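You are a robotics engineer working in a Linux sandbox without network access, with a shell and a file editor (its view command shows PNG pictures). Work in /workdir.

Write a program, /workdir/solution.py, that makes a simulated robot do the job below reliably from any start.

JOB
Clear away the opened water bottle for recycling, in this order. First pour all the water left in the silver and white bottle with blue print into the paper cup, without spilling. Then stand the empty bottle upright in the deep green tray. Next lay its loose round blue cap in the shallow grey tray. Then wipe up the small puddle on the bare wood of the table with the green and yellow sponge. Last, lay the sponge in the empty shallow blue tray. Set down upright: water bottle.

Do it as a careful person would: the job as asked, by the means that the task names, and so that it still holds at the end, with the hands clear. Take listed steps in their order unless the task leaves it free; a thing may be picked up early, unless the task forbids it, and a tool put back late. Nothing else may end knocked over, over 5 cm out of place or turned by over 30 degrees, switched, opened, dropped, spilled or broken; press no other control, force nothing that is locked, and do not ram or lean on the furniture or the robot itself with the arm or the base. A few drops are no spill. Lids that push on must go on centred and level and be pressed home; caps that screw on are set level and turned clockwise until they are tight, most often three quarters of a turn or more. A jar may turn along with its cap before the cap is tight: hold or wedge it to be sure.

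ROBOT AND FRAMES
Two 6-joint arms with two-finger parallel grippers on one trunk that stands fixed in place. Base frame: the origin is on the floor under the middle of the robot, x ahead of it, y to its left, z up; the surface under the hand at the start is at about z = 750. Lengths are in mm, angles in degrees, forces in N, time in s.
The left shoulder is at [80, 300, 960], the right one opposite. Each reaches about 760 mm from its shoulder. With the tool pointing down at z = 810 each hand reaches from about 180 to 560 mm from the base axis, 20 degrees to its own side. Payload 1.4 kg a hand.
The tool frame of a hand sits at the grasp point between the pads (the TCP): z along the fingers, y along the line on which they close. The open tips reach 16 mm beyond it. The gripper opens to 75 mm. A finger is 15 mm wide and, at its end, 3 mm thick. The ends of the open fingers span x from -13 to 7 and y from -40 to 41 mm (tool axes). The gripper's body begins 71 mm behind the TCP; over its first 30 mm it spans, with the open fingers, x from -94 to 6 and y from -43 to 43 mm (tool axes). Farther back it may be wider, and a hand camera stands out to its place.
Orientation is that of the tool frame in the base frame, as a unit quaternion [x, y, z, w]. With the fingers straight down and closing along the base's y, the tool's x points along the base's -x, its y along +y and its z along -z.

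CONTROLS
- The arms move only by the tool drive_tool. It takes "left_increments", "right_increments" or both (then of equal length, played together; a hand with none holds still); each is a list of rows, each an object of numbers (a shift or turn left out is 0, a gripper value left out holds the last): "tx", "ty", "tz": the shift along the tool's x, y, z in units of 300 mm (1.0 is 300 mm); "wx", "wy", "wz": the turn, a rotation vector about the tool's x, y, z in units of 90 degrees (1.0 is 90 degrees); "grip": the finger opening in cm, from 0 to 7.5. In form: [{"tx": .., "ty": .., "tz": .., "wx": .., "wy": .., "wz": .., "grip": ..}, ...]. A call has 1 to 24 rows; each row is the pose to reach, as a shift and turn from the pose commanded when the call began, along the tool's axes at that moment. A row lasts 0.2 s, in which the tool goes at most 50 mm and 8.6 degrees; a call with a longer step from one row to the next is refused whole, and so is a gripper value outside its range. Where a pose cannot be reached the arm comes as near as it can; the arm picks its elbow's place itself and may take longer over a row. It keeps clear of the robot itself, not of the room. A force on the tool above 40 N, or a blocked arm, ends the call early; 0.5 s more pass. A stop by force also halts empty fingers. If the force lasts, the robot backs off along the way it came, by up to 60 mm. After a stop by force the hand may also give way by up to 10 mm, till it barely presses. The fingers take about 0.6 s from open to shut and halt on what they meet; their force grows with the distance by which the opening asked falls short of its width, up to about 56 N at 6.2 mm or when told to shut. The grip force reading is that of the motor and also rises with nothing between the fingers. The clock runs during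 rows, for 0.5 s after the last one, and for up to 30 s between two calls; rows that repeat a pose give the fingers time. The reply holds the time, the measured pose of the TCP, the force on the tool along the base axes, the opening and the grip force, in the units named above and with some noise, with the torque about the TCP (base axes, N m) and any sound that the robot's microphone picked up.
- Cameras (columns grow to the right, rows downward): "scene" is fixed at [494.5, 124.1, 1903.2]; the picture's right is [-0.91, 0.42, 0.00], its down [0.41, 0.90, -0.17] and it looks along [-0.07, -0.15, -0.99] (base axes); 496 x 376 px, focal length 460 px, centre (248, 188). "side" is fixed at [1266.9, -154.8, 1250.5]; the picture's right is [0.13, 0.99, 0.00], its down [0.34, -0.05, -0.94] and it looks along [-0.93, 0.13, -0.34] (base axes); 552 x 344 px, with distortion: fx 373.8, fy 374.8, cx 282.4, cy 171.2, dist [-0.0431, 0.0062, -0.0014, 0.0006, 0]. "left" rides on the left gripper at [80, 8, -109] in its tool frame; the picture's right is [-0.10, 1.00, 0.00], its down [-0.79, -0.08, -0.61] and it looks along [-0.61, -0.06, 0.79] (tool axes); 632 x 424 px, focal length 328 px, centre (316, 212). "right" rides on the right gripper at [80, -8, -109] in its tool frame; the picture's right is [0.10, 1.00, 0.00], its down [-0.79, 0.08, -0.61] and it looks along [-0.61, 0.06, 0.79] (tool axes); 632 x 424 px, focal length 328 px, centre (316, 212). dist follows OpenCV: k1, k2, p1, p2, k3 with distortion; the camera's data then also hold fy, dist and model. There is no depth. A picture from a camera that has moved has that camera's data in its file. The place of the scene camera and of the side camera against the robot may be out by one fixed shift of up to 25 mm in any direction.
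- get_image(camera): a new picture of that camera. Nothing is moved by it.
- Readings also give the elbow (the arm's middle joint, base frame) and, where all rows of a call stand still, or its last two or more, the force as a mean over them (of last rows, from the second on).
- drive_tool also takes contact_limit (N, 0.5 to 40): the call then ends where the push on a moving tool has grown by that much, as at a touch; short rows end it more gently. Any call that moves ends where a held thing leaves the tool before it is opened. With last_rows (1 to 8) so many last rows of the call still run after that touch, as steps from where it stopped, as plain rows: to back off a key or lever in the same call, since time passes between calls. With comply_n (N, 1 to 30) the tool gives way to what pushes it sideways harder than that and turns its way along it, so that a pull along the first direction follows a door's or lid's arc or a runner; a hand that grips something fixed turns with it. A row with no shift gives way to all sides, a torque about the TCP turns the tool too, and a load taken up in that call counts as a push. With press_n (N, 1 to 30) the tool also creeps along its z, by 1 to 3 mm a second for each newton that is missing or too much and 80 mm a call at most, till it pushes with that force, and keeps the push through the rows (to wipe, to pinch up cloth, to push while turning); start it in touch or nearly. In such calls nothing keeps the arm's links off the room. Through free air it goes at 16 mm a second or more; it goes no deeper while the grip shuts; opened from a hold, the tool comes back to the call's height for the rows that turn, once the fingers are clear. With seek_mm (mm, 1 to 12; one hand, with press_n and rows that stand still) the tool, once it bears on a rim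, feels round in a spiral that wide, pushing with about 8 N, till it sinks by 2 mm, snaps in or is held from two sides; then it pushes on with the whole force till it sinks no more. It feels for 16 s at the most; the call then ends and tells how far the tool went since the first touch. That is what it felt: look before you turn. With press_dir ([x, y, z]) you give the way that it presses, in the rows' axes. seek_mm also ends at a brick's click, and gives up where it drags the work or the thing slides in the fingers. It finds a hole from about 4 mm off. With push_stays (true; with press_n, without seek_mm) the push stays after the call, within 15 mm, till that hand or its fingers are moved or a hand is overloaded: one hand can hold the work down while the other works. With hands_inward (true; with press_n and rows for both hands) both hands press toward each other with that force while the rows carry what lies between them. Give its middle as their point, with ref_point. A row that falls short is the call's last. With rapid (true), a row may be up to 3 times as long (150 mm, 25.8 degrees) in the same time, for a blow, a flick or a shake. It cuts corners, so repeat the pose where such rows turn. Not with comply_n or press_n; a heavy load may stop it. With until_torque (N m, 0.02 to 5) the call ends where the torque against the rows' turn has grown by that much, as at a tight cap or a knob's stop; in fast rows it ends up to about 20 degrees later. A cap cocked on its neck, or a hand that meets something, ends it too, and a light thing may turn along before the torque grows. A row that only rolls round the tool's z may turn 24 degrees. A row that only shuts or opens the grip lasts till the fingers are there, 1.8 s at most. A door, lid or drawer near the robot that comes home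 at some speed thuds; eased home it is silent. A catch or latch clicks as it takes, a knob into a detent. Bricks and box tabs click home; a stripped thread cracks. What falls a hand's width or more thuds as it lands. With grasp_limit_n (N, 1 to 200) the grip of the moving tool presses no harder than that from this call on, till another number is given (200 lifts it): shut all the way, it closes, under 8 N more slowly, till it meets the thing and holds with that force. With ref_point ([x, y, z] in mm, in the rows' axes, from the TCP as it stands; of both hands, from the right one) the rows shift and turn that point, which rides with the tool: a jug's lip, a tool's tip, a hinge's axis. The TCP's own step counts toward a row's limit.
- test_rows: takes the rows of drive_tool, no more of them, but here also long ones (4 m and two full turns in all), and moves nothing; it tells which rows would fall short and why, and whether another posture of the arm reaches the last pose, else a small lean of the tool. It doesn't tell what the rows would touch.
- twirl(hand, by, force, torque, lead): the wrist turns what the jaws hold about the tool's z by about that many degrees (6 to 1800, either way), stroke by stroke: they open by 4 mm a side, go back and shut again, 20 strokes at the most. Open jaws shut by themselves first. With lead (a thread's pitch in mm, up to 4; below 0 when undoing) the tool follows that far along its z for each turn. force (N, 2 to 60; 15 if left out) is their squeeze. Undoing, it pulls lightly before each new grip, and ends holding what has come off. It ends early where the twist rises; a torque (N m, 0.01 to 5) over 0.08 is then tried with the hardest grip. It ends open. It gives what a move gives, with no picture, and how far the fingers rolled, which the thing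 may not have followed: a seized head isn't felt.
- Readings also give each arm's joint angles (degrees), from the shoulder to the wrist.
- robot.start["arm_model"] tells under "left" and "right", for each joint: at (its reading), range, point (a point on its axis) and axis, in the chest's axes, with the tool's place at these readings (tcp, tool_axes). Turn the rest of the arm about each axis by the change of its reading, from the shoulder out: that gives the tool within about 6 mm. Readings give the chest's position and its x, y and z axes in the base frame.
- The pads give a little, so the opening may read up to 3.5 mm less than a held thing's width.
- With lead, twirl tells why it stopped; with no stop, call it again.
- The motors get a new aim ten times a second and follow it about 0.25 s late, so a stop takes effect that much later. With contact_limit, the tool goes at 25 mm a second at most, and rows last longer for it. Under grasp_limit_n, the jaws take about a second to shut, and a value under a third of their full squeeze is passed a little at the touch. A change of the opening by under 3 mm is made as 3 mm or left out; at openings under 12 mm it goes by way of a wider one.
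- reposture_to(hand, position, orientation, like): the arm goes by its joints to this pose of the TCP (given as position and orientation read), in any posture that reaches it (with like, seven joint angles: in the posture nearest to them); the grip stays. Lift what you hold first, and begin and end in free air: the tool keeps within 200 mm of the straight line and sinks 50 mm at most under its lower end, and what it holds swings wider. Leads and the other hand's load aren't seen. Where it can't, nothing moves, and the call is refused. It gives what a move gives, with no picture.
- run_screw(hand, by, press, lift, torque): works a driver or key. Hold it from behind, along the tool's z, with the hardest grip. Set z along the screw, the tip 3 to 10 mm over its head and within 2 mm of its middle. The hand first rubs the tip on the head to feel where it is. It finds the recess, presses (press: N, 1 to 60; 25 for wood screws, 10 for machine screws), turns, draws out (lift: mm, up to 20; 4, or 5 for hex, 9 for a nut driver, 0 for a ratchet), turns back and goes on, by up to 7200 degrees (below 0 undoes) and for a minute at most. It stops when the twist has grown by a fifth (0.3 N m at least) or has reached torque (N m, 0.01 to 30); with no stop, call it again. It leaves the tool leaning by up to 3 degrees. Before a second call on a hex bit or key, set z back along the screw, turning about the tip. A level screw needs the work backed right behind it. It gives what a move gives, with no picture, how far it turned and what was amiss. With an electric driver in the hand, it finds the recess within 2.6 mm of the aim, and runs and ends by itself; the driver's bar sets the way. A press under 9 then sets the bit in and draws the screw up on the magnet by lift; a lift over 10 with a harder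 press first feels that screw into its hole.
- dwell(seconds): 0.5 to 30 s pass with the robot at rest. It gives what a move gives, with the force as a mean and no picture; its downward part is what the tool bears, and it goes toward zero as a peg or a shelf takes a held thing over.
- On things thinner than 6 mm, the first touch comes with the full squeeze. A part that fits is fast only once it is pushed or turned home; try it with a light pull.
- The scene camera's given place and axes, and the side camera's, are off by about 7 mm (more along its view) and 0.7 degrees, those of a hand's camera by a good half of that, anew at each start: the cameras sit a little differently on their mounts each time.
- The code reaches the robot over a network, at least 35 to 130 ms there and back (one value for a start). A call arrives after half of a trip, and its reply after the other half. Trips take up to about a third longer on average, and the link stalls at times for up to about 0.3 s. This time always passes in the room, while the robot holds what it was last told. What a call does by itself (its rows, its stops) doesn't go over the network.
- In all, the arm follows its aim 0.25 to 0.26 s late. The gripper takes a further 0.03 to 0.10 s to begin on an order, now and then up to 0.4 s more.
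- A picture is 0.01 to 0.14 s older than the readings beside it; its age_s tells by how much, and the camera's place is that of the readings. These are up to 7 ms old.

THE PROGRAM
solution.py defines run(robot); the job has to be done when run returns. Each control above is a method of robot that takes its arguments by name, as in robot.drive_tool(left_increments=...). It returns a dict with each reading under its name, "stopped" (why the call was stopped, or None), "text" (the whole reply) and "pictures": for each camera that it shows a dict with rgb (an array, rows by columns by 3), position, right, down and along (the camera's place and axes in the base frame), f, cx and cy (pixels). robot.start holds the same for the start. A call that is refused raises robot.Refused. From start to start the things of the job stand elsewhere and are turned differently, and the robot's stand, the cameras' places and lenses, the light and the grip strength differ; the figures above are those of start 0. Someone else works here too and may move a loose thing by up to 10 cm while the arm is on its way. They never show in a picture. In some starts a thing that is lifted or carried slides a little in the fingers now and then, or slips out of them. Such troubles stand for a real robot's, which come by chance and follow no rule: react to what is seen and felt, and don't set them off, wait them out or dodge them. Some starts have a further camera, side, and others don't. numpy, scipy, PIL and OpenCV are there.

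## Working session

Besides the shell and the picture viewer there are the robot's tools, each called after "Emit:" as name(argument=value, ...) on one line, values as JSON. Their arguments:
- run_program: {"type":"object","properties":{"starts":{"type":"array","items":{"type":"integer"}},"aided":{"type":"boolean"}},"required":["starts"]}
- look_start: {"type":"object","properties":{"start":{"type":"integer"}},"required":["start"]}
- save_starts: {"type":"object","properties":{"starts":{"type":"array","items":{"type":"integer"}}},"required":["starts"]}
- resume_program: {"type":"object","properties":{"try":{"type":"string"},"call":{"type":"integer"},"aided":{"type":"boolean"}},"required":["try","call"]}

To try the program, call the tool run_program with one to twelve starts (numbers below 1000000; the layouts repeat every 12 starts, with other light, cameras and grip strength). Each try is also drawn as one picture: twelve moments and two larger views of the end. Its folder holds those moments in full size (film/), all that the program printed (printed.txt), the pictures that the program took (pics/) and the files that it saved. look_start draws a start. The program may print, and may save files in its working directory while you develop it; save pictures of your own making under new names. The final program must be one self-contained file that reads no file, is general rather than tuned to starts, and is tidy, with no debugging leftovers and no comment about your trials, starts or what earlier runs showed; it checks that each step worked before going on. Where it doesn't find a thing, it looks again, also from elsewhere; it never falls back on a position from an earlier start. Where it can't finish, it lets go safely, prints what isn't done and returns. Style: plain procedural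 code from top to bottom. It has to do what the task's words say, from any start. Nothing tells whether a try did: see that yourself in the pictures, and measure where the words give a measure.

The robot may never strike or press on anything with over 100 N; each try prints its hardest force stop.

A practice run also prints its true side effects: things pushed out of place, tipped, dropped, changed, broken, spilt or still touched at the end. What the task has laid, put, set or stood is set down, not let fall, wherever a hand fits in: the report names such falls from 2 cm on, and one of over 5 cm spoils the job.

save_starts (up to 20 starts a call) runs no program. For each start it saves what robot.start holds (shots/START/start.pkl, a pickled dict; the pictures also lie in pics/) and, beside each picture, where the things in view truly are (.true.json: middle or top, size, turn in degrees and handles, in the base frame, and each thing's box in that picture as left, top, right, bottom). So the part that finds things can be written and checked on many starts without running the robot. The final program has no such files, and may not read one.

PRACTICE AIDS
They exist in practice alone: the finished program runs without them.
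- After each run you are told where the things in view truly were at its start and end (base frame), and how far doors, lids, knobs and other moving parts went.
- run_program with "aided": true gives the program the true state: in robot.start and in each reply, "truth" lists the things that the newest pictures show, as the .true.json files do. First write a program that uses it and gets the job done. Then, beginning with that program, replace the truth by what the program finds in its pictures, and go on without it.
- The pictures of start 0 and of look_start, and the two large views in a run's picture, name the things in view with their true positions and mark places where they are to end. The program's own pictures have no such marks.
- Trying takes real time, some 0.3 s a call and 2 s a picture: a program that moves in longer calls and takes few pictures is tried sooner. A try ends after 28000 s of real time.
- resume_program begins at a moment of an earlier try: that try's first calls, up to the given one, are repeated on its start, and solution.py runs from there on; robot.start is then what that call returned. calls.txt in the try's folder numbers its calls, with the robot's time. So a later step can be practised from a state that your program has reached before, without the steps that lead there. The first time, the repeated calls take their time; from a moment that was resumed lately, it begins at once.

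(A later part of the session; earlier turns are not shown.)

```bash
cd /workdir && cat dev/p3_steps.py
```

```text
# ---------------------------------------------------------------- finding

def outward(hand, place, back, height, pitch, aside=0.0):
    """A pose short of a place on the table, facing it from the hand's shoulder."""
    yaw = bearing(hand, place)
    return carry(frame_at((*place[:2], yaw)), np.array([-back, aside, height])), facing(yaw, pitch)


def survey(hand):
    """Poses from which a hand's camera sees its part of the table."""
    return [chain((shoulder(hand), spin(UP * yaw * SIDE[hand])), (np.array([reach, 0, 70]), facing(0, pitch)))
            for yaw, reach, pitch in ((0, 230, 85), (-42, 330, 78), (25, 280, 82))]


def search(seen, what):
    """Look from above, then with the hands out of the way, then with each free hand."""
    if seen('scene'):
        return
    for hand in SIDE:
        park(hand)
    if seen('scene'):
        return
    for hand in SIDE:
        for lookout in survey(hand) if S['held'][hand] != 'bottle' else []:
            travel(hand, lookout)
            if seen(hand):
                return
        park(hand)
    raise RuntimeError(f'the {what} is nowhere to be seen')


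def locate(name):
    search(lambda camera: name in look(camera, name, everywhere=True), name)


def view_from_above(hand, place, height=0.0, side=0):
    """Bring the hand's camera over a place; a sponge is kept out of its way, if it can be to the given side."""
    options = []
    for aside in (150, -150) if S['held'][hand] == 'sponge' else (0, 50, -50):
        for back, rise, pitch, cost in ((65, 0, 73, 0), (120, 10, 62, 8), (30, 50, 85, 12)):
            goal = outward(hand, place, back + height / 4.5, 140 + 0.64 * height + rise, pitch, aside)
            options.append((goal, cost + abs(aside) / 5 - aside * side / 10, [goal]))
    travel(hand, choose(hand, options, (), 'look'))


def find(hand, name):
    """Go and see a thing with the hand's camera, looking for it anew if it has gone."""
    look('scene')
    for _ in range(4):
        if name not in S['places']:
            locate(name)
        place = S['places'][name]
        view_from_above(hand, place, CUTS[name][-1][0])
        if name not in look(hand, name):
            locate(name)
        elif apart(place, S['places'][name]) < 25:
            return
    raise RuntimeError(f'the {hand} camera does not show the {name}')


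def stays(name, *cameras):
    """Whether one of the cameras shows a thing; raises if it has been moved."""
    place = S['places'][name]
    seen = any(name in look(camera, name) for camera in cameras)
    if apart(place, S['places'][name]) > 20:
        raise RuntimeError(f'the {name} has been moved')
    return seen


def aim(name, local):
    return chain(frame_of(name, S['places'][name]), local)


def home_in(hand, name, local, within):
    """Move, look and correct, till the tool has a pose that is given in a thing's own frame."""
    for _ in range(4):
        creep(hand, aim(name, local), within)
        if not stays(name, hand, hand):
            S['faint'].add((hand, name))
            raise RuntimeError(f'the {name} is no longer in sight')
        if near(pose(hand), aim(name, local), within):
            return


def is_home(name, margin=9.0):
    return beyond_rim(HOME[name], carry(frame_at(S['places'][name]), shell(CUTS[name][:1]))).max() < margin


# ---------------------------------------------------------------- picking and placing

def yaws_for(hand, name, place):
    """Ways to face a thing, as turns in the frame of its place, each with its cost."""
    ahead = bearing(hand, place) - place[2]
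    turns = (0, 180) if name == 'sponge' else ahead + np.arange(-70, 71, 10)
    return [(yaw, abs((yaw - ahead + 180) % 360 - 180) / 10) for yaw in turns]


def pinch(name, yaw, pitch, beyond):
    """The tool's pose, in a thing's own frame, for taking it."""
    return backed((UP * GRASP[name][0], facing(yaw, pitch)), beyond)


def close_on(hand, name, yaw):
    """Shut the fingers on a thing, check what they hold and note how it sits in them."""
    width = 2 * CUTS[name][1][2]
    if name == 'sponge':
        grip(hand, SPONGE_SQUEEZE)
    else:
        grip(hand, 0, 200 if name == 'bottle' else 20)
        if not width - 7 < opening(hand) < width + 3:
            grip(hand, OPEN)
            raise RuntimeError(f'the fingers did not close on the {name}')
    (origin, own), (position, axes) = aim(name, (np.zeros(3), spin(UP * yaw))), pose(hand)
    centred = position - axes[:, 1] * (axes[:, 1] @ (position - origin - UP * GRASP[name][0]))
    S['held'][hand], S['hold'][hand] = name, ((centred - origin) @ own, own.T @ axes)
    S['taken'][hand] = origin, own
    if name in SLIP:
        note_load(hand)


def good_hold(hand):
    """Whether the load is seen to sit in the fingers much as it was taken."""
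    name = S['held'][hand]
    if name in SLIP and not follow_load(hand) and not follow_load(hand):
        return False
    return name != 'bottle' or S['hold'][hand][0][2] < GRASP[name][0] + 18 and opening(hand) > 55


def check_load(hand):
    if not good_hold(hand):
        raise RuntimeError(f"the {S['held'][hand]} has shifted too far in the fingers")


def fetch(hand, name):
    """Pick a thing up, unless the hand has a good hold of it already."""
    if S['held'][hand] == name and good_hold(hand):
        return
    put_aside(hand)
    find(hand, name)
    place = S['places'][name]
    ways = [(yaw, pinch(name, yaw, *way), cost + 10 * k)
            for k, way in enumerate(GRASP[name][1]) for yaw, cost in yaws_for(hand, name, place)]
    ignore = (name,) if name == 'bottle' else (name, 'table', tray_under(name, place))
    yaw, local = choose(hand, [((yaw, local), cost, [aim(name, backed(local, back)) for back in (0, 40, 85)])
                               for yaw, local, cost in ways], ignore, 'take the ' + name, OPEN)
    travel(hand, aim(name, backed(local, 100 if name == 'bottle' else 70)))
    stays(name, hand, hand)
    for back in (70, 42) if name == 'bottle' else (38,):
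        home_in(hand, name, backed(local, back), 3)
    if name == 'bottle':
        creep(hand, aim(name, local), 3)
        stays(name, hand)
    creep(hand, aim(name, local))
    close_on(hand, name, yaw)
    slide(hand, raised(pose(hand), 60), 8)
    check_load(hand)


def seated(hand, yaw, ahead=0.0, height=0.0, dip=0.0):
    """The tool's pose, in a tray's own frame, that has the load standing in its middle, or near that."""
    load = chain((UP * TRAY_FLOOR, spin(UP * yaw)), (np.array([ahead, 0, height]), spin([0, dip, 0])))
    return chain(load, S['hold'][hand])


def facing_for(hand, tray):
    """The turn in a tray with which the load is best set down."""
    name = S['held'][hand]
    seats = [(yaw, cost, aim(tray, seated(hand, yaw))) for yaw, cost in yaws_for(hand, name, S['places'][tray])]
    options = [(yaw, cost + cramped, [goal, raised(goal, way), backed(goal, way + 10)])
               for yaw, cost, goal in seats for way, cramped in ((60, 0), (15, 40))]
    return choose(hand, options, () if name == 'bottle' else (tray, 'table'), 'get at the ' + tray, OPEN)


def bear_down(hand, goal, depth):
    """Lower the load towards a pose in short steps till it bears on what is under it, then ease off.

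    The joints' friction can hold the arm for some steps, so a halt well above the pose has to last longer.
    """
    heights = [np.inf] * 7
    while True:
        height = pose(hand)[0][2] - goal[0][2]
        patience = 3 if height < 10 else 7
        if height < -depth or heights[-patience] - height < 4:
            break
        heights.append(height)
        slide(hand, raised(goal, height - 5))
    for _ in range(patience - 2):
        slide(hand, raised(goal, height + 5))


def release(hand):
    """Open the fingers and draw them clear; if they jam between a tray's walls, open them higher up."""
    name, here = S['held'][hand], pose(hand)
    width = 58 if name == 'cap' else OPEN
    let_go(hand, width)
    for rise in (5, 10, 15):
        if opening(hand) < width - 2:
            grip(hand, opening(hand) - 6)
            creep(hand, raised(here, rise))
            grip(hand, width)
    creep(hand, backed(here, 30) if name == 'bottle' else raised(here, 24), 6)
    slide(hand, backed(here, 90 if name == 'bottle' else 70), 8)
    grip(hand, OPEN)


def put_aside(hand):
    """Set the load, if there is one, down by feel where it was taken, or on free table near there."""
    if not S['held'][hand]:
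        return
    offset, turn = S['hold'][hand]
    lowest = min(pose(hand)[0][2] - TABLE, CUTS[S['held'][hand]][-1][0] + 10)
    S['hold'][hand] = np.r_[offset[:2], max(lowest, offset[2])], turn
    taken = S['taken'][hand]
    sites = [np.array([x, taken[0][1] + y]) for x in range(390, 560, 40) for y in range(-160, 161, 40)]
    dry = [site for site in sites if S['puddle'] is None or apart(site, S['puddle'].mean(axis=0)) > 90]
    frames = [(taken, 0)] + [(frame_at((*site, bearing(hand, site))), 40 + apart(site, taken[0]) / 20)
                             for site in dry]
    seats = [(chain(frame, S['hold'][hand]), cost) for frame, cost in frames]
    goal = choose(hand, [(goal, cost, [raised(goal, 5), backed(goal, 70)]) for goal, cost in seats],
                  ('table',), 'put the load down')
    if apart(pose(hand)[0], goal[0]) > 25:
        travel(hand, raised(goal, 20))
    bear_down(hand, raised(goal, offset[2] - S['hold'][hand][0][2]), 40)
    release(hand)


def seen_home(camera, name):
    return name in look(camera, name, HOME[name]) and is_home(name)


def check_in(hand, name):
    if not seen_home(hand, name) and not seen_home('scene', name):
        find(hand, name)
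        if not is_home(name):
            raise RuntimeError(f'the {name} is not in the {HOME[name]}')


def lay_in(name):
    """Lay a low thing in its tray with the right hand."""
    tray = HOME[name]
    fetch('right', name)
    find('right', tray)
    yaw = facing_for('right', tray)
    travel('right', aim(tray, backed(seated('right', yaw), 65)))
    check_load('right')
    stays(tray, 'right')
    home_in('right', tray, backed(seated('right', yaw), 45), 3 if name == 'sponge' else 6)
    check_load('right')
    for k, way in enumerate(TOE_FIRST if name == 'sponge' else ((0, 15, 0), (0, 2.5, 0))):
        creep('right', aim(tray, seated('right', yaw, *way)), 1.5 if name == 'sponge' and k == 0 else 5, 6)
    release('right')
    check_in('right', name)


# ---------------------------------------------------------------- the steps

def tipped(cup, heading, twist, tilt):
    """The left tool's pose with the bottle tilted towards a heading and its lip at the cup."""
    short = np.interp(tilt, (0, 45, 70, 100, 135), (90, 35, 18, 18, 8))
    over = np.interp(tilt, (0, 45, 70, 90, 110), (195, 94, 56, 40, 31))
    origin, level = frame_at((*cup[:2], heading), 0, CUTS['cup'][-1][0])
    axes = level @ spin([0, tilt, 0])
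    foot = origin + level @ [-short, 0, over] - axes @ [16, 0, CUTS['bottle'][-1][0]]
    goal = chain((foot, axes @ spin(UP * twist)), S['hold']['left'])
    return raised(goal, np.clip(17 - free_room('left', [goal])[0], 0, 25))


def check_water():
    """See from above that the cup's floor has taken on the blue cast of water."""
    for hand in ('right', 'left'):
        park(hand)
        tint = cup_tint()
        if tint is not None:
            if S['dry'] is not None and tint < S['dry'] + 0.04:
                raise RuntimeError('no water is seen in the cup')
            return


def pour():
    """Empty the bottle into the cup, with the right hand's camera watching the cup."""
    locate('cup')
    fetch('left', 'bottle')
    look('scene')
    cup = S['places']['cup']
    ways = [((bearing('left', cup) - turn, twist), (abs(turn - 75) + abs(twist - 40)) / 10)
            for turn in range(50, 101, 5) for twist in range(20, 66, 5)]
    paths = [(way, cost, [tipped(cup, *way, tilt) for tilt in (0, 45, 90, 115, 138)]) for way, cost in ways]
    heading, twist = choose('left', paths, ('cup',), 'pour')
    posts = [(carry(frame_at((*cup[:2], yaw)), np.array([-250, 0, 235])), facing(yaw, 62))
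             for yaw in (65, 80, 50, 95)]
    travel('right', choose('right', [(post, k, [post]) for k, post in enumerate(posts)], (), 'watch the cup'))
    stays('cup', 'right', 'scene')
    upright = tipped(cup, heading, twist, 0)
    slide('left', raised(pose('left'), upright[0][2] - pose('left')[0][2]))
    travel('left', upright)
    passed = []
    try:
        for tilt in (0, 22, 45, 55, 65, 75, 85, 95, 105, 115, 127, 138):
            passed.append(tilt)
            check_load('left')
            swing = 1.1 if 45 < tilt < 120 else 2.5
            drive('left', line(pose('left'), tipped(cup, heading, twist, tilt), 10, swing))
            if tilt < 60 and not stays('cup', 'right', 'scene'):
                raise RuntimeError('the cup is not in sight')
        S['readings'] = S['robot'].dwell(seconds=4)
        check_load('left')
        if (pose('left')[1] @ S['hold']['left'][1].T)[2, 2] > np.cos(np.radians(128)):
            raise RuntimeError('the bottle was not tipped far enough to run empty')
    finally:
        for tilt in passed[-3::-2] + [0] if S['held']['left'] else []:
            slide('left', raised(tipped(cup, heading, twist, tilt), 16))
    check_water()


def stand_bottle():
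    """Stand the bottle in the green tray."""
    fetch('left', 'bottle')
    park('right')
    for _ in range(2):
        locate('green tray')
        yaw = facing_for('left', 'green tray')
        travel('left', aim('green tray', seated('left', yaw, height=60)))
        if stays('green tray', 'scene'):
            break
    check_load('left')
    bear_down('left', aim('green tray', seated('left', yaw)), 8)
    release('left')
    check_in('left', 'bottle')


def lay_cap():
    park('left')
    lay_in('cap')


def strokes_over(wet):
    """The clear strokes that draw the sponge back over wet points: (from, to, how well each is wiped, cost).

    The soft arm strays from the lane in a sideways stroke, which therefore needs more room.
    """
    centre, strokes = wet.mean(axis=0), []
    for turn in range(-60, 61, 15):
        frame = frame_at((*centre, bearing('right', centre) + turn))
        x, y = ((wet - centre) @ frame[1][:2, :2]).T
        steps = np.arange(x.max() - 36, min(x.min(), x.max() - 90) - 31, -8)
        for lane in np.arange(y.min() - 14, y.max() + 15, 6):
            path = [chain((carry(frame, np.array([step, lane, 0])), frame[1]), S['hold']['right'])
                    for step in steps]
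            gaps = np.minimum(free_room('right', path, ('table',)) - 3 - abs(turn) / 6,
                              free_room('right', path, ('table', *HOME.values())) - 14)
            free = (gaps > 6) & [joint_room('right', [goal]) > 5 for goal in path]
            parts = np.split(np.arange(len(steps)), np.flatnonzero(np.diff(free)) + 1)
            part = max(parts, key=lambda indices: free[indices].sum())
            if free[part].sum() > 5:
                first, last = part[0], part[-1]
                margin = np.min([33 - abs(y - lane), steps[first] + 47 - x, x - steps[last] + 25], axis=0)
                cost = abs(turn) / 400 + max(20 - gaps[part].min(), 0) / 60
                strokes.append((path[first], path[last], np.clip(margin / 14, 0, 1), cost))
    return strokes


def wipe_over(wet):
    """Draw the sponge over wet points and round them; pushed, it would dig in and bend the wrist."""
    away = wet - wet.mean(axis=0)
    splashes = wet + SPLASH * away / np.linalg.norm(away, axis=1, keepdims=True).clip(1)
    strokes, left = strokes_over(np.vstack([wet, splashes])), np.repeat([1.0, 0.4], len(wet))
    reach = np.max([np.zeros(len(left))] + [stroke[2] for stroke in strokes], axis=0)
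    for _ in range(6):
        if (left * reach).max() < 0.2:
            break
        first, last, wiped, _ = max(strokes, key=lambda stroke: (left @ stroke[2]) * (1 - stroke[3]))
        travel('right', raised(last, 35))
        slide('right', raised(first, 35))
        creep('right', raised(first, 4), 4)
        slide('right', raised(first, -WIPE_DEPTH), 3)
        position, axes = pose('right')
        slide('right', (position + last[0] - first[0], axes), 6)
        slide('right', raised(pose('right'), 55), 8)
        left *= 1 - 0.75 * wiped


def see_water():
    """Points on the rim of what is left of the puddle, from as many views as it takes to see all its place."""
    centre, wet, seen = S['puddle'].mean(axis=0), [], False
    for side in (-1, 1):
        view_from_above('right', centre, 30, side)
        for camera in ('right', 'scene'):
            view = make_view(snap(camera))
            study(view)
            points, cells, bare = wet_points(view, centre)
            wet, seen = wet + [points], seen | bare
        share = seen[np.linalg.norm(cells[:, :, None] - S['puddle'], axis=3).min(axis=2) < 4].mean()
        if share > 0.97:
            break
    if share < 0.7:
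        raise RuntimeError('the place of the puddle is hidden')
    return np.vstack(wet)


def wipe():
    """Wipe till the puddle is gone."""
    if S['puddle'] is None:
        search(note_puddle, 'puddle')
    fetch('right', 'sponge')
    look('scene')
    wet = np.vstack([S['puddle'], see_water()])
    for specks in (0, 0, 30):
        wipe_over(wet)
        check_load('right')
        wet = see_water()
        if len(wet) <= specks:
            return
    raise RuntimeError('some water is left')


def lay_sponge():
    """Lay the sponge in the blue tray, and once more if it has come to lie on the rim."""
    lay_in('sponge')
    if not is_home('sponge', 4):
        lay_in('sponge')


def note_puddle(camera):
    view = make_view(snap(camera))
    study(view)
    S['puddle'] = spot_puddle(view)
    return S['puddle'] is not None


def prepare():
    """Learn how the cameras sit on the hands, and where everything lies."""
    S['readings'] = S['robot'].dwell(seconds=0.5)
    shots = {hand: [snap(hand)] for hand in SIDE}
    for hand in SIDE:
        slide(hand, raised(pose(hand), 110), 24)
        travel(hand, survey(hand)[0])
        shots[hand].append(snap(hand))
        park(hand)
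        find_mount(hand, [snap(hand)] + shots[hand])
    look('scene', *CUTS)
    for hand in SIDE:
        study(make_view(shots[hand][1]))
    for name in CUTS:
        if name not in S['places']:
            locate(name)
    note_puddle('scene')
    S['dry'] = cup_tint()


def clear_hands():
    for hand in SIDE:
        put_aside(hand)
        park(hand)


def confirm():
    """With the hands clear, see that the three things are still in their trays."""
    clear_hands()
    for name, hand, step in (('bottle', 'left', stand_bottle), ('cap', 'right', lay_cap),
                             ('sponge', 'right', lay_sponge)):
        if not seen_home('scene', name):
            find(hand, name)
            if not is_home(name):
                step()
            park(hand)


def withdraw():
    """Set a badly held bottle down at once; lift low hands clear of the things round them."""
    for hand in SIDE:
        check_hold(hand)
        if S['held'][hand] == 'bottle' and not good_hold(hand):
            put_aside(hand)
        elif pose(hand)[0][2] < TABLE + 140:
            slide(hand, raised(pose(hand), 50) if S['held'][hand] else backed(pose(hand), 55))


def attempt(step, tries=5, after_trouble=False):
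    for _ in range(tries):
        try:
            if after_trouble:
                withdraw()
            step()
            return True
        except Exception as trouble:
            print(f'{step.__name__}: {trouble}')
            after_trouble = True
    return False


def run(robot):
    S.update(robot=robot, readings=robot.start, chest=np.array(robot.start['chest position']))
    # Where the things lie, the puddle's rim and the empty cup's tint.
    S.update(places={}, puddle=None, dry=None)
    # For each camera: the wood's colour, and things that it has lost close up, so that a faint outline will do.
    S.update(wood={}, faint=set())
    # For each hand: what it holds, the tool's pose on that, edges noted on it, and where it was taken.
    S.update(held=dict.fromkeys(SIDE), hold={}, marks={}, taken={})
    # How the hand cameras are mounted, how far each hand is off its readings, and how unsure that is.
    S.update(mount={}, shift=dict.fromkeys(SIDE, np.zeros(3)), tilt=dict.fromkeys(SIDE, np.zeros(3)),
             doubt={'scene': (0.1, 0.01), 'left': (18, 2.5), 'right': (18, 2.5)})
    steps = [prepare, pour, stand_bottle, lay_cap, wipe, lay_sponge, confirm]
    while steps and attempt(steps[0]):
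        steps.pop(0)
    if steps:
        attempt(clear_hands, after_trouble=True)
        print('Not done:', ', '.join(step.__name__ for step in steps))
    else:
        print('All done.')
```

```bash
cd /workdir && cat dev/p2_vision.py | sed -n 1,330p
```

```text
# ---------------------------------------------------------------- seeing

def project(view, points):
    local = (points - view['at']) @ view['axes']
    return local[..., :2] / np.maximum(local[..., 2:], 1) * view['f'] + view['centre']


def sample(image, pixels):
    flat = pixels.reshape(-1, pixels.shape[-2], 2).astype(np.float32)
    values = cv2.remap(image, flat[..., 0], flat[..., 1], cv2.INTER_LINEAR)
    return values.reshape(pixels.shape[:-1] + image.shape[2:])


def in_sight(view, points):
    return sample(view['clear'], project(view, points)) > 0.99


def without(view, points, radius):
    """The view with the convex hull of these balls blotted out."""
    depth = (points - view['at']) @ view['axes'][:, 2]
    ahead = depth > radius + 12
    if not ahead.any():
        return view
    size = (radius * view['f'] / np.maximum(depth, 1) + 2)[ahead, None, None]
    ring = project(view, points[ahead])[:, None] + size * shell([(0, 1, 1, 1)])[::3, :2]
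    clear = view['clear'].copy()
    cv2.fillConvexPoly(clear, cv2.convexHull(np.clip(ring, -9000, 9000).reshape(-1, 2).astype(np.int32)), 0)
    return {**view, 'clear': clear}


def camera_axes(picture):
    return Rotation.from_matrix(np.array([picture[k] for k in ('right', 'down', 'along')]).T).as_matrix()


def snap(camera):
    """A new picture with the readings that go with it."""
    return camera, S['robot'].get_image(camera=camera)['pictures'][camera], S['readings']


def grain_of(gx, gy, faint):
    """The direction of edges as a doubled angle, of nearly unit length unless they are faint."""
    power = (gx * gx + gy * gy).sum(axis=2) + faint
    return np.dstack([(gx * gx - gy * gy).sum(axis=2) / power, 2 * (gx * gy).sum(axis=2) / power])


def bare_view(picture, at, axes):
    return {'at': at, 'axes': axes, 'f': picture['f'], 'centre': np.array([picture['cx'], picture['cy']]) - 0.5,
            'clear': np.pad(np.ones(np.array(picture['rgb'].shape[:2]) - 4, np.float32), 2)}


def make_view(shot):
    """A picture with its camera's pose, the robot blotted out and the wood's colour as unit."""
    camera, picture, readings = shot
    latest, S['readings'] = S['readings'], readings
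    if camera == 'scene':
        at, axes, pivot = picture['position'], camera_axes(picture), picture['position']
    else:
        (at, axes), pivot = chain(pose(camera), S['mount'][camera]), carry(pose(camera), WRIST)
    view = {**bare_view(picture, at, axes), 'camera': camera, 'pivot': pivot}
    for hand in SIDE:
        margin = 1.5 if hand == camera else 14
        for part in hand_parts(hand):
            view = without(view, carry(pose(hand), part[:, :3]), part[:, 3] + margin)
        for part in arm_parts(hand, pose(hand)) if hand != camera else []:
            view = without(view, part[:, :3], part[:, 3] + margin)
    S['readings'] = latest

    rgb = cv2.GaussianBlur(picture['rgb'].astype(np.float32), (0, 0), 0.7)
    table = grid(np.arange(340, 590, 5), np.arange(-550, 550, 5), 0)
    seen = sample(rgb, project(view, table))[in_sight(view, table)]
    if len(seen) > 300:
        level = seen.min(axis=1)
        S['wood'][camera] = np.median(seen[level >= 0.8 * np.percentile(level, 85)], axis=0)
    view['image'] = image = (rgb / S['wood'].get(camera, 200)).astype(np.float32)
    view['down'], view['across'] = np.gradient(image - 0.7 * cv2.GaussianBlur(image, (0, 0), 3), axis=(0, 1))
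    view['grain'] = cv2.GaussianBlur(grain_of(view['across'], view['down'], 0.0006), (0, 0), 0.8)
    return view


def find_mount(hand, shots):
    """Where the camera sits on the hand: the shift that lays the fingers' outline on theirs."""
    _, picture, readings = shots[-1]
    position = np.array(readings[hand + '_position'])
    tool = Rotation.from_quat(readings[hand + '_orientation']).as_matrix()
    view = bare_view(picture, (picture['position'] - position) @ tool, tool.T @ camera_axes(picture))
    corners = np.array([FINGER_OUTLINE, FINGER_OUTLINE[::-1] * [1, -1, 1]])
    points = np.linspace(corners[:, :-1], corners[:, 1:], 6)[1:-1].reshape(-1, 3)
    edge = np.diff(project(view, corners), axis=1).reshape(-1, 2)
    normals = np.tile(edge[:, ::-1] * [-1, 1] / np.linalg.norm(edge, axis=1, keepdims=True), (4, 1))
    grey = np.sqrt(np.mean([shot[1]['rgb'].mean(axis=2) for shot in shots], axis=0)).astype(np.float32)
    for step, count, blur in ((1.2, 14, 2.5), (0.3, 8, 1.0)):
        slope = np.dstack(np.gradient(cv2.GaussianBlur(grey, (0, 0), blur))[::-1])
        shifts = step * np.mgrid[(slice(-count, count + 1),) * 3].reshape(3, -1).T
        rise = np.vstack([(sample(slope, project(view, points - some[:, None])) * normals).sum(axis=2)
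                          for some in np.array_split(shifts, 10)])
        view['at'] = view['at'] + shifts[np.tanh(rise * blur).sum(axis=1).argmax()]
    S['mount'][hand] = view['at'], view['axes']


def likeness(pixels, name):
    light = pixels.mean(axis=-1) + 0.01
    tints = np.stack([light, (pixels[..., 2] - pixels[..., 0]) / light,
                      1.5 * (pixels[..., 1] + 0.01 - light) / light], axis=-1)
    mean, spread = COLOUR[name]
    return 1 / (1 + (((tints - mean) / spread) ** 4).sum(axis=-1))


def candidates(view, name, area):
    """The likeliest places of a thing, from its cuts matched on the picture laid flat at their heights."""
    cuts = CUTS[name]
    half = int((max(np.hypot(a - r, b - r) + r for _, a, b, r in cuts) + 12) / CELL)
    xs, ys = [np.arange(low - half * CELL, high + half * CELL, CELL) for low, high in area]
    layers = []
    for height, *_ in cuts:
        plane = grid(xs, ys, height)
        flat = sample(view['image'], project(view, plane))
        gx, gy = np.gradient(cv2.GaussianBlur(flat, (0, 0), 1.0), axis=(0, 1))
        surface = 'label' if name == 'bottle' and height < 150 else name
        layer = np.dstack([grain_of(gx, gy, 0.001), likeness(flat, surface)])
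        clear = cv2.erode(in_sight(view, plane).astype(np.float32), np.ones((3, 3)))
        layers.append((layer * clear[..., None]).astype(np.float32))
    x, y = np.mgrid[-half:half + 1, -half:half + 1] * CELL
    yaws, scores = np.arange(0, symmetry(name) or 1, 10.0), []
    for yaw in np.radians(yaws):
        score = 0
        for layer, cut in zip(layers, cuts):
            d = rim_distance(np.cos(yaw) * x + np.sin(yaw) * y, np.cos(yaw) * y - np.sin(yaw) * x, *cut[1:])
            nx, ny = np.gradient(d / CELL)
            band, inner, outer = [k / k.sum() for k in (np.exp(-(d / 2.5) ** 2), d < -2, abs(d - 7) < 4)]
            top = cut is cuts[-1]
            band *= 0.4 * top + 0.6 / len(cuts)
            tint = {'bottle': inner * (0.25 if top else 0.07),
                    'cup': inner * 0.4 * top}.get(name, (0.5 * inner - 0.3 * outer) * top)
            kernel = np.dstack([band * (nx * nx - ny * ny), band * 2 * nx * ny, tint])
            score = score + cv2.matchTemplate(layer, kernel.astype(np.float32), cv2.TM_CCORR)
        scores.append(score)
    turn, score, found = np.argmax(scores, axis=0), np.max(scores, axis=0), []
    for _ in range(4):
        i, j = np.unravel_index(score.argmax(), score.shape)
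        found.append(np.array([xs[i + half], ys[j + half], yaws[turn[i, j]]]))
        score[max(i - 12, 0):i + 13, max(j - 12, 0):j + 13] = -1
    return found


def distance_to(view, name, place):
    return np.linalg.norm(frame_at(place, 0, CUTS[name][-1][0])[0] - view['at'])


def edges_of(name, above):
    """A thing's edges: cuts they go round, heights they span, colour that brightens outward, rim width."""
    cuts = CUTS[name]
    top, length, width, corner = cuts[-1]
    if name == 'bottle':
        collar, neck = cuts[-3][0], cuts[-2][0]
        edges = [(cuts[-2:], (neck + 1, top - above), ANY, 0), (cuts[:-1], (0, collar - 1), ANY, 0),
                 (cuts[-3:-1], (collar + (not above), neck - 1), ANY, 0)]
        return edges + [([(top, 15.6, 15.6, 15.6)], (0, top), RED, 0)] * int(above)
    if name == 'cup':
        return [(cuts[-1:], (0, top), ANY, 0), (cuts, (0, top - 1), ANY, 0)]
    if 'tray' in name:
        return [([(top, length - WALL, width - WALL, corner - WALL)], (0, top), RED, WALL), (cuts, (0, 1), RED, 0)]
    if name == 'sponge':
        return [(cuts, (0, top), BLUE, 0), ([(SPONGE_SEAM, *cuts[-2][1:]), cuts[-1]], (0, SPONGE_SEAM), RED, 0)]
    return [(cuts, (0, top), RED, 0)]


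def outline(view, name, frame):
    """Edge points in sight as rows (x, y, z, normal in the picture, colour, rim in pixels), and their share."""
    rows, above = [np.zeros((0, 7))], ((view['at'] - frame[0]) @ frame[1])[2] > CUTS[name][-1][0] + 15
    for cuts, (low, high), colour, rim in edges_of(name, above):
        points = shell(cuts)
        points = points[(carry(frame, points) - view['at']) @ view['axes'][:, 2] > 25]
        if len(points) < 20:
            continue
        pixels = project(view, carry(frame, points))
        hull = cv2.convexHull(pixels.astype(np.float32), returnPoints=False)[:, 0]
        hull = np.r_[hull, hull[0]]
        sides = np.diff(pixels[hull], axis=0)
        way = np.r_[0, np.cumsum(np.linalg.norm(sides, axis=1) + 1e-6)]
        marks = np.linspace(0, way[-1], int(np.clip(way[-1] / 3, 40, 120)), endpoint=False)
        normals = (sides[:, ::-1] * [1, -1] / np.diff(way)[:, None])[np.searchsorted(way, marks, 'right') - 1]
        points = np.stack([np.interp(marks, way, points[hull, k]) for k in range(3)], axis=1)
        beyond = project(view, carry(frame, points * [1 + rim / cuts[0][1], 1 + rim / cuts[0][2], 1]))
        widths = ((beyond - project(view, carry(frame, points))) * normals).sum(axis=1)
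        real = (points[:, 2] > low - 0.1) & (points[:, 2] < high + 0.1)
        rows.append(np.c_[points, normals, np.full(len(marks), colour), widths][real])
    rows = np.vstack(rows)
    if len(rows) == 0:
        return rows, 0.0
    points, tray = carry(frame, rows[:, :3]), tray_under(name, frame[0])
    seen = in_sight(view, points)
    if tray:
        sunk, sight = np.maximum(TABLE + CUTS[tray][-1][0] + 2 - points[:, 2:], 0), view['at'] - points
        seen &= (sunk[:, 0] == 0) | (beyond_rim(tray, points + sight * sunk / np.maximum(sight[:, 2:], 1)) < -3)
    return rows[seen], seen.mean()


def slopes(view, frame, rows, offsets):
    """The picture's slope across and along an outline, at these pixel offsets from it."""
    normals = rows[:, None, 3:5]
    pixels = project(view, carry(frame, rows[:, :3]))[:, None] + offsets[..., None] * normals
    gx, gy = sample(view['across'], pixels), sample(view['down'], pixels)
    return gx * normals[..., :1] + gy * normals[..., 1:], gy * normals[..., :1] - gx * normals[..., 1:]


def match(view, frame, rows, reach):
    """For each edge point, the best edge within reach: (points, normals, where it lies, trust, span)."""
    points = carry(frame, rows[:, :3])
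    span = max(reach * view['f'] / np.linalg.norm(points.mean(axis=0) - view['at']), reach / 2 + 1)
    offsets = np.linspace(-span, span, 41)
    gains = []
    for colours, extra in ((rows[:, 5], 0), (np.full(len(rows), ANY), rows[:, 6:])):
        across, along = slopes(view, frame, rows, offsets + extra)
        plain = (np.linalg.norm(across, axis=2) - np.linalg.norm(along, axis=2)) / 1.7
        gain = np.dstack([across - abs(along), plain])[np.arange(len(rows)), :, colours.astype(int)]
        gains.append(np.sqrt(np.maximum(gain, 0)))
    gain = gains[0] + gains[1] * (rows[:, 6:] > 0)
    pick = np.argmax(gain * np.exp(-0.6 * (offsets / span) ** 2), axis=1)
    trust = np.minimum(gain[np.arange(len(pick)), pick] / 0.15, 1) ** 2 * min(0.5, 40 / len(pick))
    target = (project(view, points) * rows[:, 3:5]).sum(axis=1) + offsets[pick]
    return rows[:, :3], rows[:, 3:5], target, trust, span


def solve(x, spread, state, matches, loose=()):
    """A step towards the x for which state(x), a view and the things' frames, meets the matches."""
    def misfit(x):
        view, frames = state(x)
        return np.concatenate([(project(view, carry(frame, points)) * normals).sum(axis=1) - target
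                               for frame, (points, normals, target, *_) in zip(frames, matches)])

    gap = misfit(x)
    effect = np.stack([(misfit(x + step) - gap) * 100 for step in np.eye(len(x)) / 100], axis=1)
    trust = np.concatenate([m[3] for m in matches])
    span = np.concatenate([np.full(len(m[3]), m[4]) for m in matches])
    step, belief = np.zeros(len(x)), np.array(spread) ** -2.0
    for soft in (20, 1.2, 0.7, 0.4, 0.3, 0.3):
        weight = trust / (1 + ((gap + effect @ step) / (soft * span)) ** 2) ** 2
        for i in loose:
            belief[i:i + 2] = spread[i] ** -2.0 / (1 + (np.hypot(*(x + step)[i:i + 2]) / (60 * soft)) ** 2) ** 2
        step = -np.linalg.solve(effect.T @ (effect * weight[:, None]) + np.diag(belief),
                                effect.T @ (weight * gap) + belief * x)
    return x + step


def nudged(view, x):
    """The view after a shift of its hand, and a turn about the wrist."""
    turn = spin(x[3:6])
    return {**view, 'at': view['pivot'] + turn @ (view['at'] - view['pivot']) + x[:3], 'axes': turn @ view['axes']}


def refine(view, name, place, rise, reaches):
    """Fit a thing's place and slant, with the camera's height and tilt, to the edges round it."""
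    def state(x):
        slant = np.r_[x[6:], 0]
        propped = UP * (abs(np.radians(x[6:])) @ CUTS[name][0][2:0:-1]), spin(slant)
        return nudged(view, np.r_[0, 0, x[:3], 0]), [chain(frame_of(name, place + x[3:6]), propped)]

    play, tilt = S['doubt'][view['camera']]
    on_rim = 3 if name == 'sponge' and tray_under(name, place) and view['camera'] != 'scene' else 0.001
    spread = [play, tilt, tilt, 20, 20, 20 if symmetry(name) else 0.001, on_rim, on_rim]
    x = np.r_[rise, np.zeros(7)]
    for reach in (*reaches, 1.2, 1.2):
        now, (frame,) = state(x)
        rows, share = outline(now, name, frame)
        if len(rows) < 12:
            return []
        pairs = match(now, frame, rows, reach)
        x = solve(x, spread, state, [pairs])
    now, (frame,) = state(x)
    quality = evidence(now, name, frame, rows) - 0.01 * ((x[:3] / spread[:3]) ** 2).sum()
    return [{'view': now, 'place': place + x[3:6], 'match': pairs, 'quality': quality, 'share': share,
             'score': quality * share ** 0.25}]


def fits_near(view, name, place):
    """Fits of a thing from a place, and from the likeliest shifts that an arm's play can explain."""
    fits = refine(view, name, place, 0, (7, 4, 2))
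    rows = outline(view, name, frame_of(name, place))[0][::2]
    if view['camera'] == 'scene' or len(rows) < 8:
        return fits
    steps = np.mgrid[-11:12, -11:12, -8:9].reshape(3, -1).T
    shifts = steps * max(distance_to(view, name, place) / 130, 1.3)
    grain = sample(view['grain'], project(view, carry(frame_of(name, place), rows[:, :3]) + shifts[:, None]))
    nx, ny = rows[:, 3:5].T
    score = (grain @ np.diag([1, 2]) * np.c_[nx * nx - ny * ny, nx * ny]).sum(axis=(1, 2))
    for _ in range(3):
        best = score.argmax()
        fits += refine(view, name, place + shifts[best] * [1, 1, 0], -shifts[best, 2], (2,))
        score[abs(steps - steps[best]).max(axis=1) < 4] = -np.inf
    return fits


def evidence(view, name, frame, rows):
    """How well edges and colour bear a thing out, from 0 to 1."""
    support = []
    for extra in (0, rows[:, 6:]):
        across, along = [(g ** 2).mean(axis=(1, 2)) for g in slopes(view, frame, rows, np.r_[-0.5, 0.5] + extra)]
        support.append(np.mean((across - 2 * along) / (across + 2 * along + 1e-4)))
    height, length, width, _ = CUTS[name][-1]
    top = carry(frame, np.vstack([shell([(height, length * k, width * k, width * k * (length == width))])
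                                  for k in (0.3, 0.55, 0.75)]))
    seen = in_sight(view, top) & (view['at'][2] - top[0, 2] > 0.6 * np.linalg.norm(view['at'] - top[0]))
    colour = likeness(sample(view['image'], project(view, top))[seen], name).mean() if seen.sum() > 8 else 0.6
    if name == 'bottle' and tray_under(name, frame[0]):
        colour = 0.6
    return np.mean(support) * min(colour / 0.6, 1) * (1.25 if name == 'bottle' else 1)


def vacant(name, place):
    """Whether a thing could lie here: no tray lies in a tray, and no other thing in another."""
    return all(apart(place, there) > 45 for other, there in lying().items()
               if other != name and ('tray' in other) == ('tray' in name))


def overlooks(view, name, place):
    """Whether a view is high and steep enough to tell a thing at this place from others."""
    height = view['at'][2] - TABLE - CUTS[name][-1][0] / 2
    return height > 150 and apart(place, view['at']) < 1.35 * height


def spot(view, name, area):
    """The best fit of a thing in a view, or None. It is sought in the area if it isn't where it was."""
    fits = fits_near(view, name, S['places'][name]) if name in S['places'] else []
    if area and not any(fit['score'] > 0.58 for fit in fits):
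        starts = [start for start in candidates(view, name, area)
                  if overlooks(view, name, start) and vacant(name, start)]
        fits += [fit for start in starts for fit in fits_near(view, name, start)
                 if fit['quality'] > (0.5 if view['camera'] == 'scene' else 0.68) and fit['share'] > 0.35]
    enough = 0.3 if (view['camera'], name) in S['faint'] else 0.48
```

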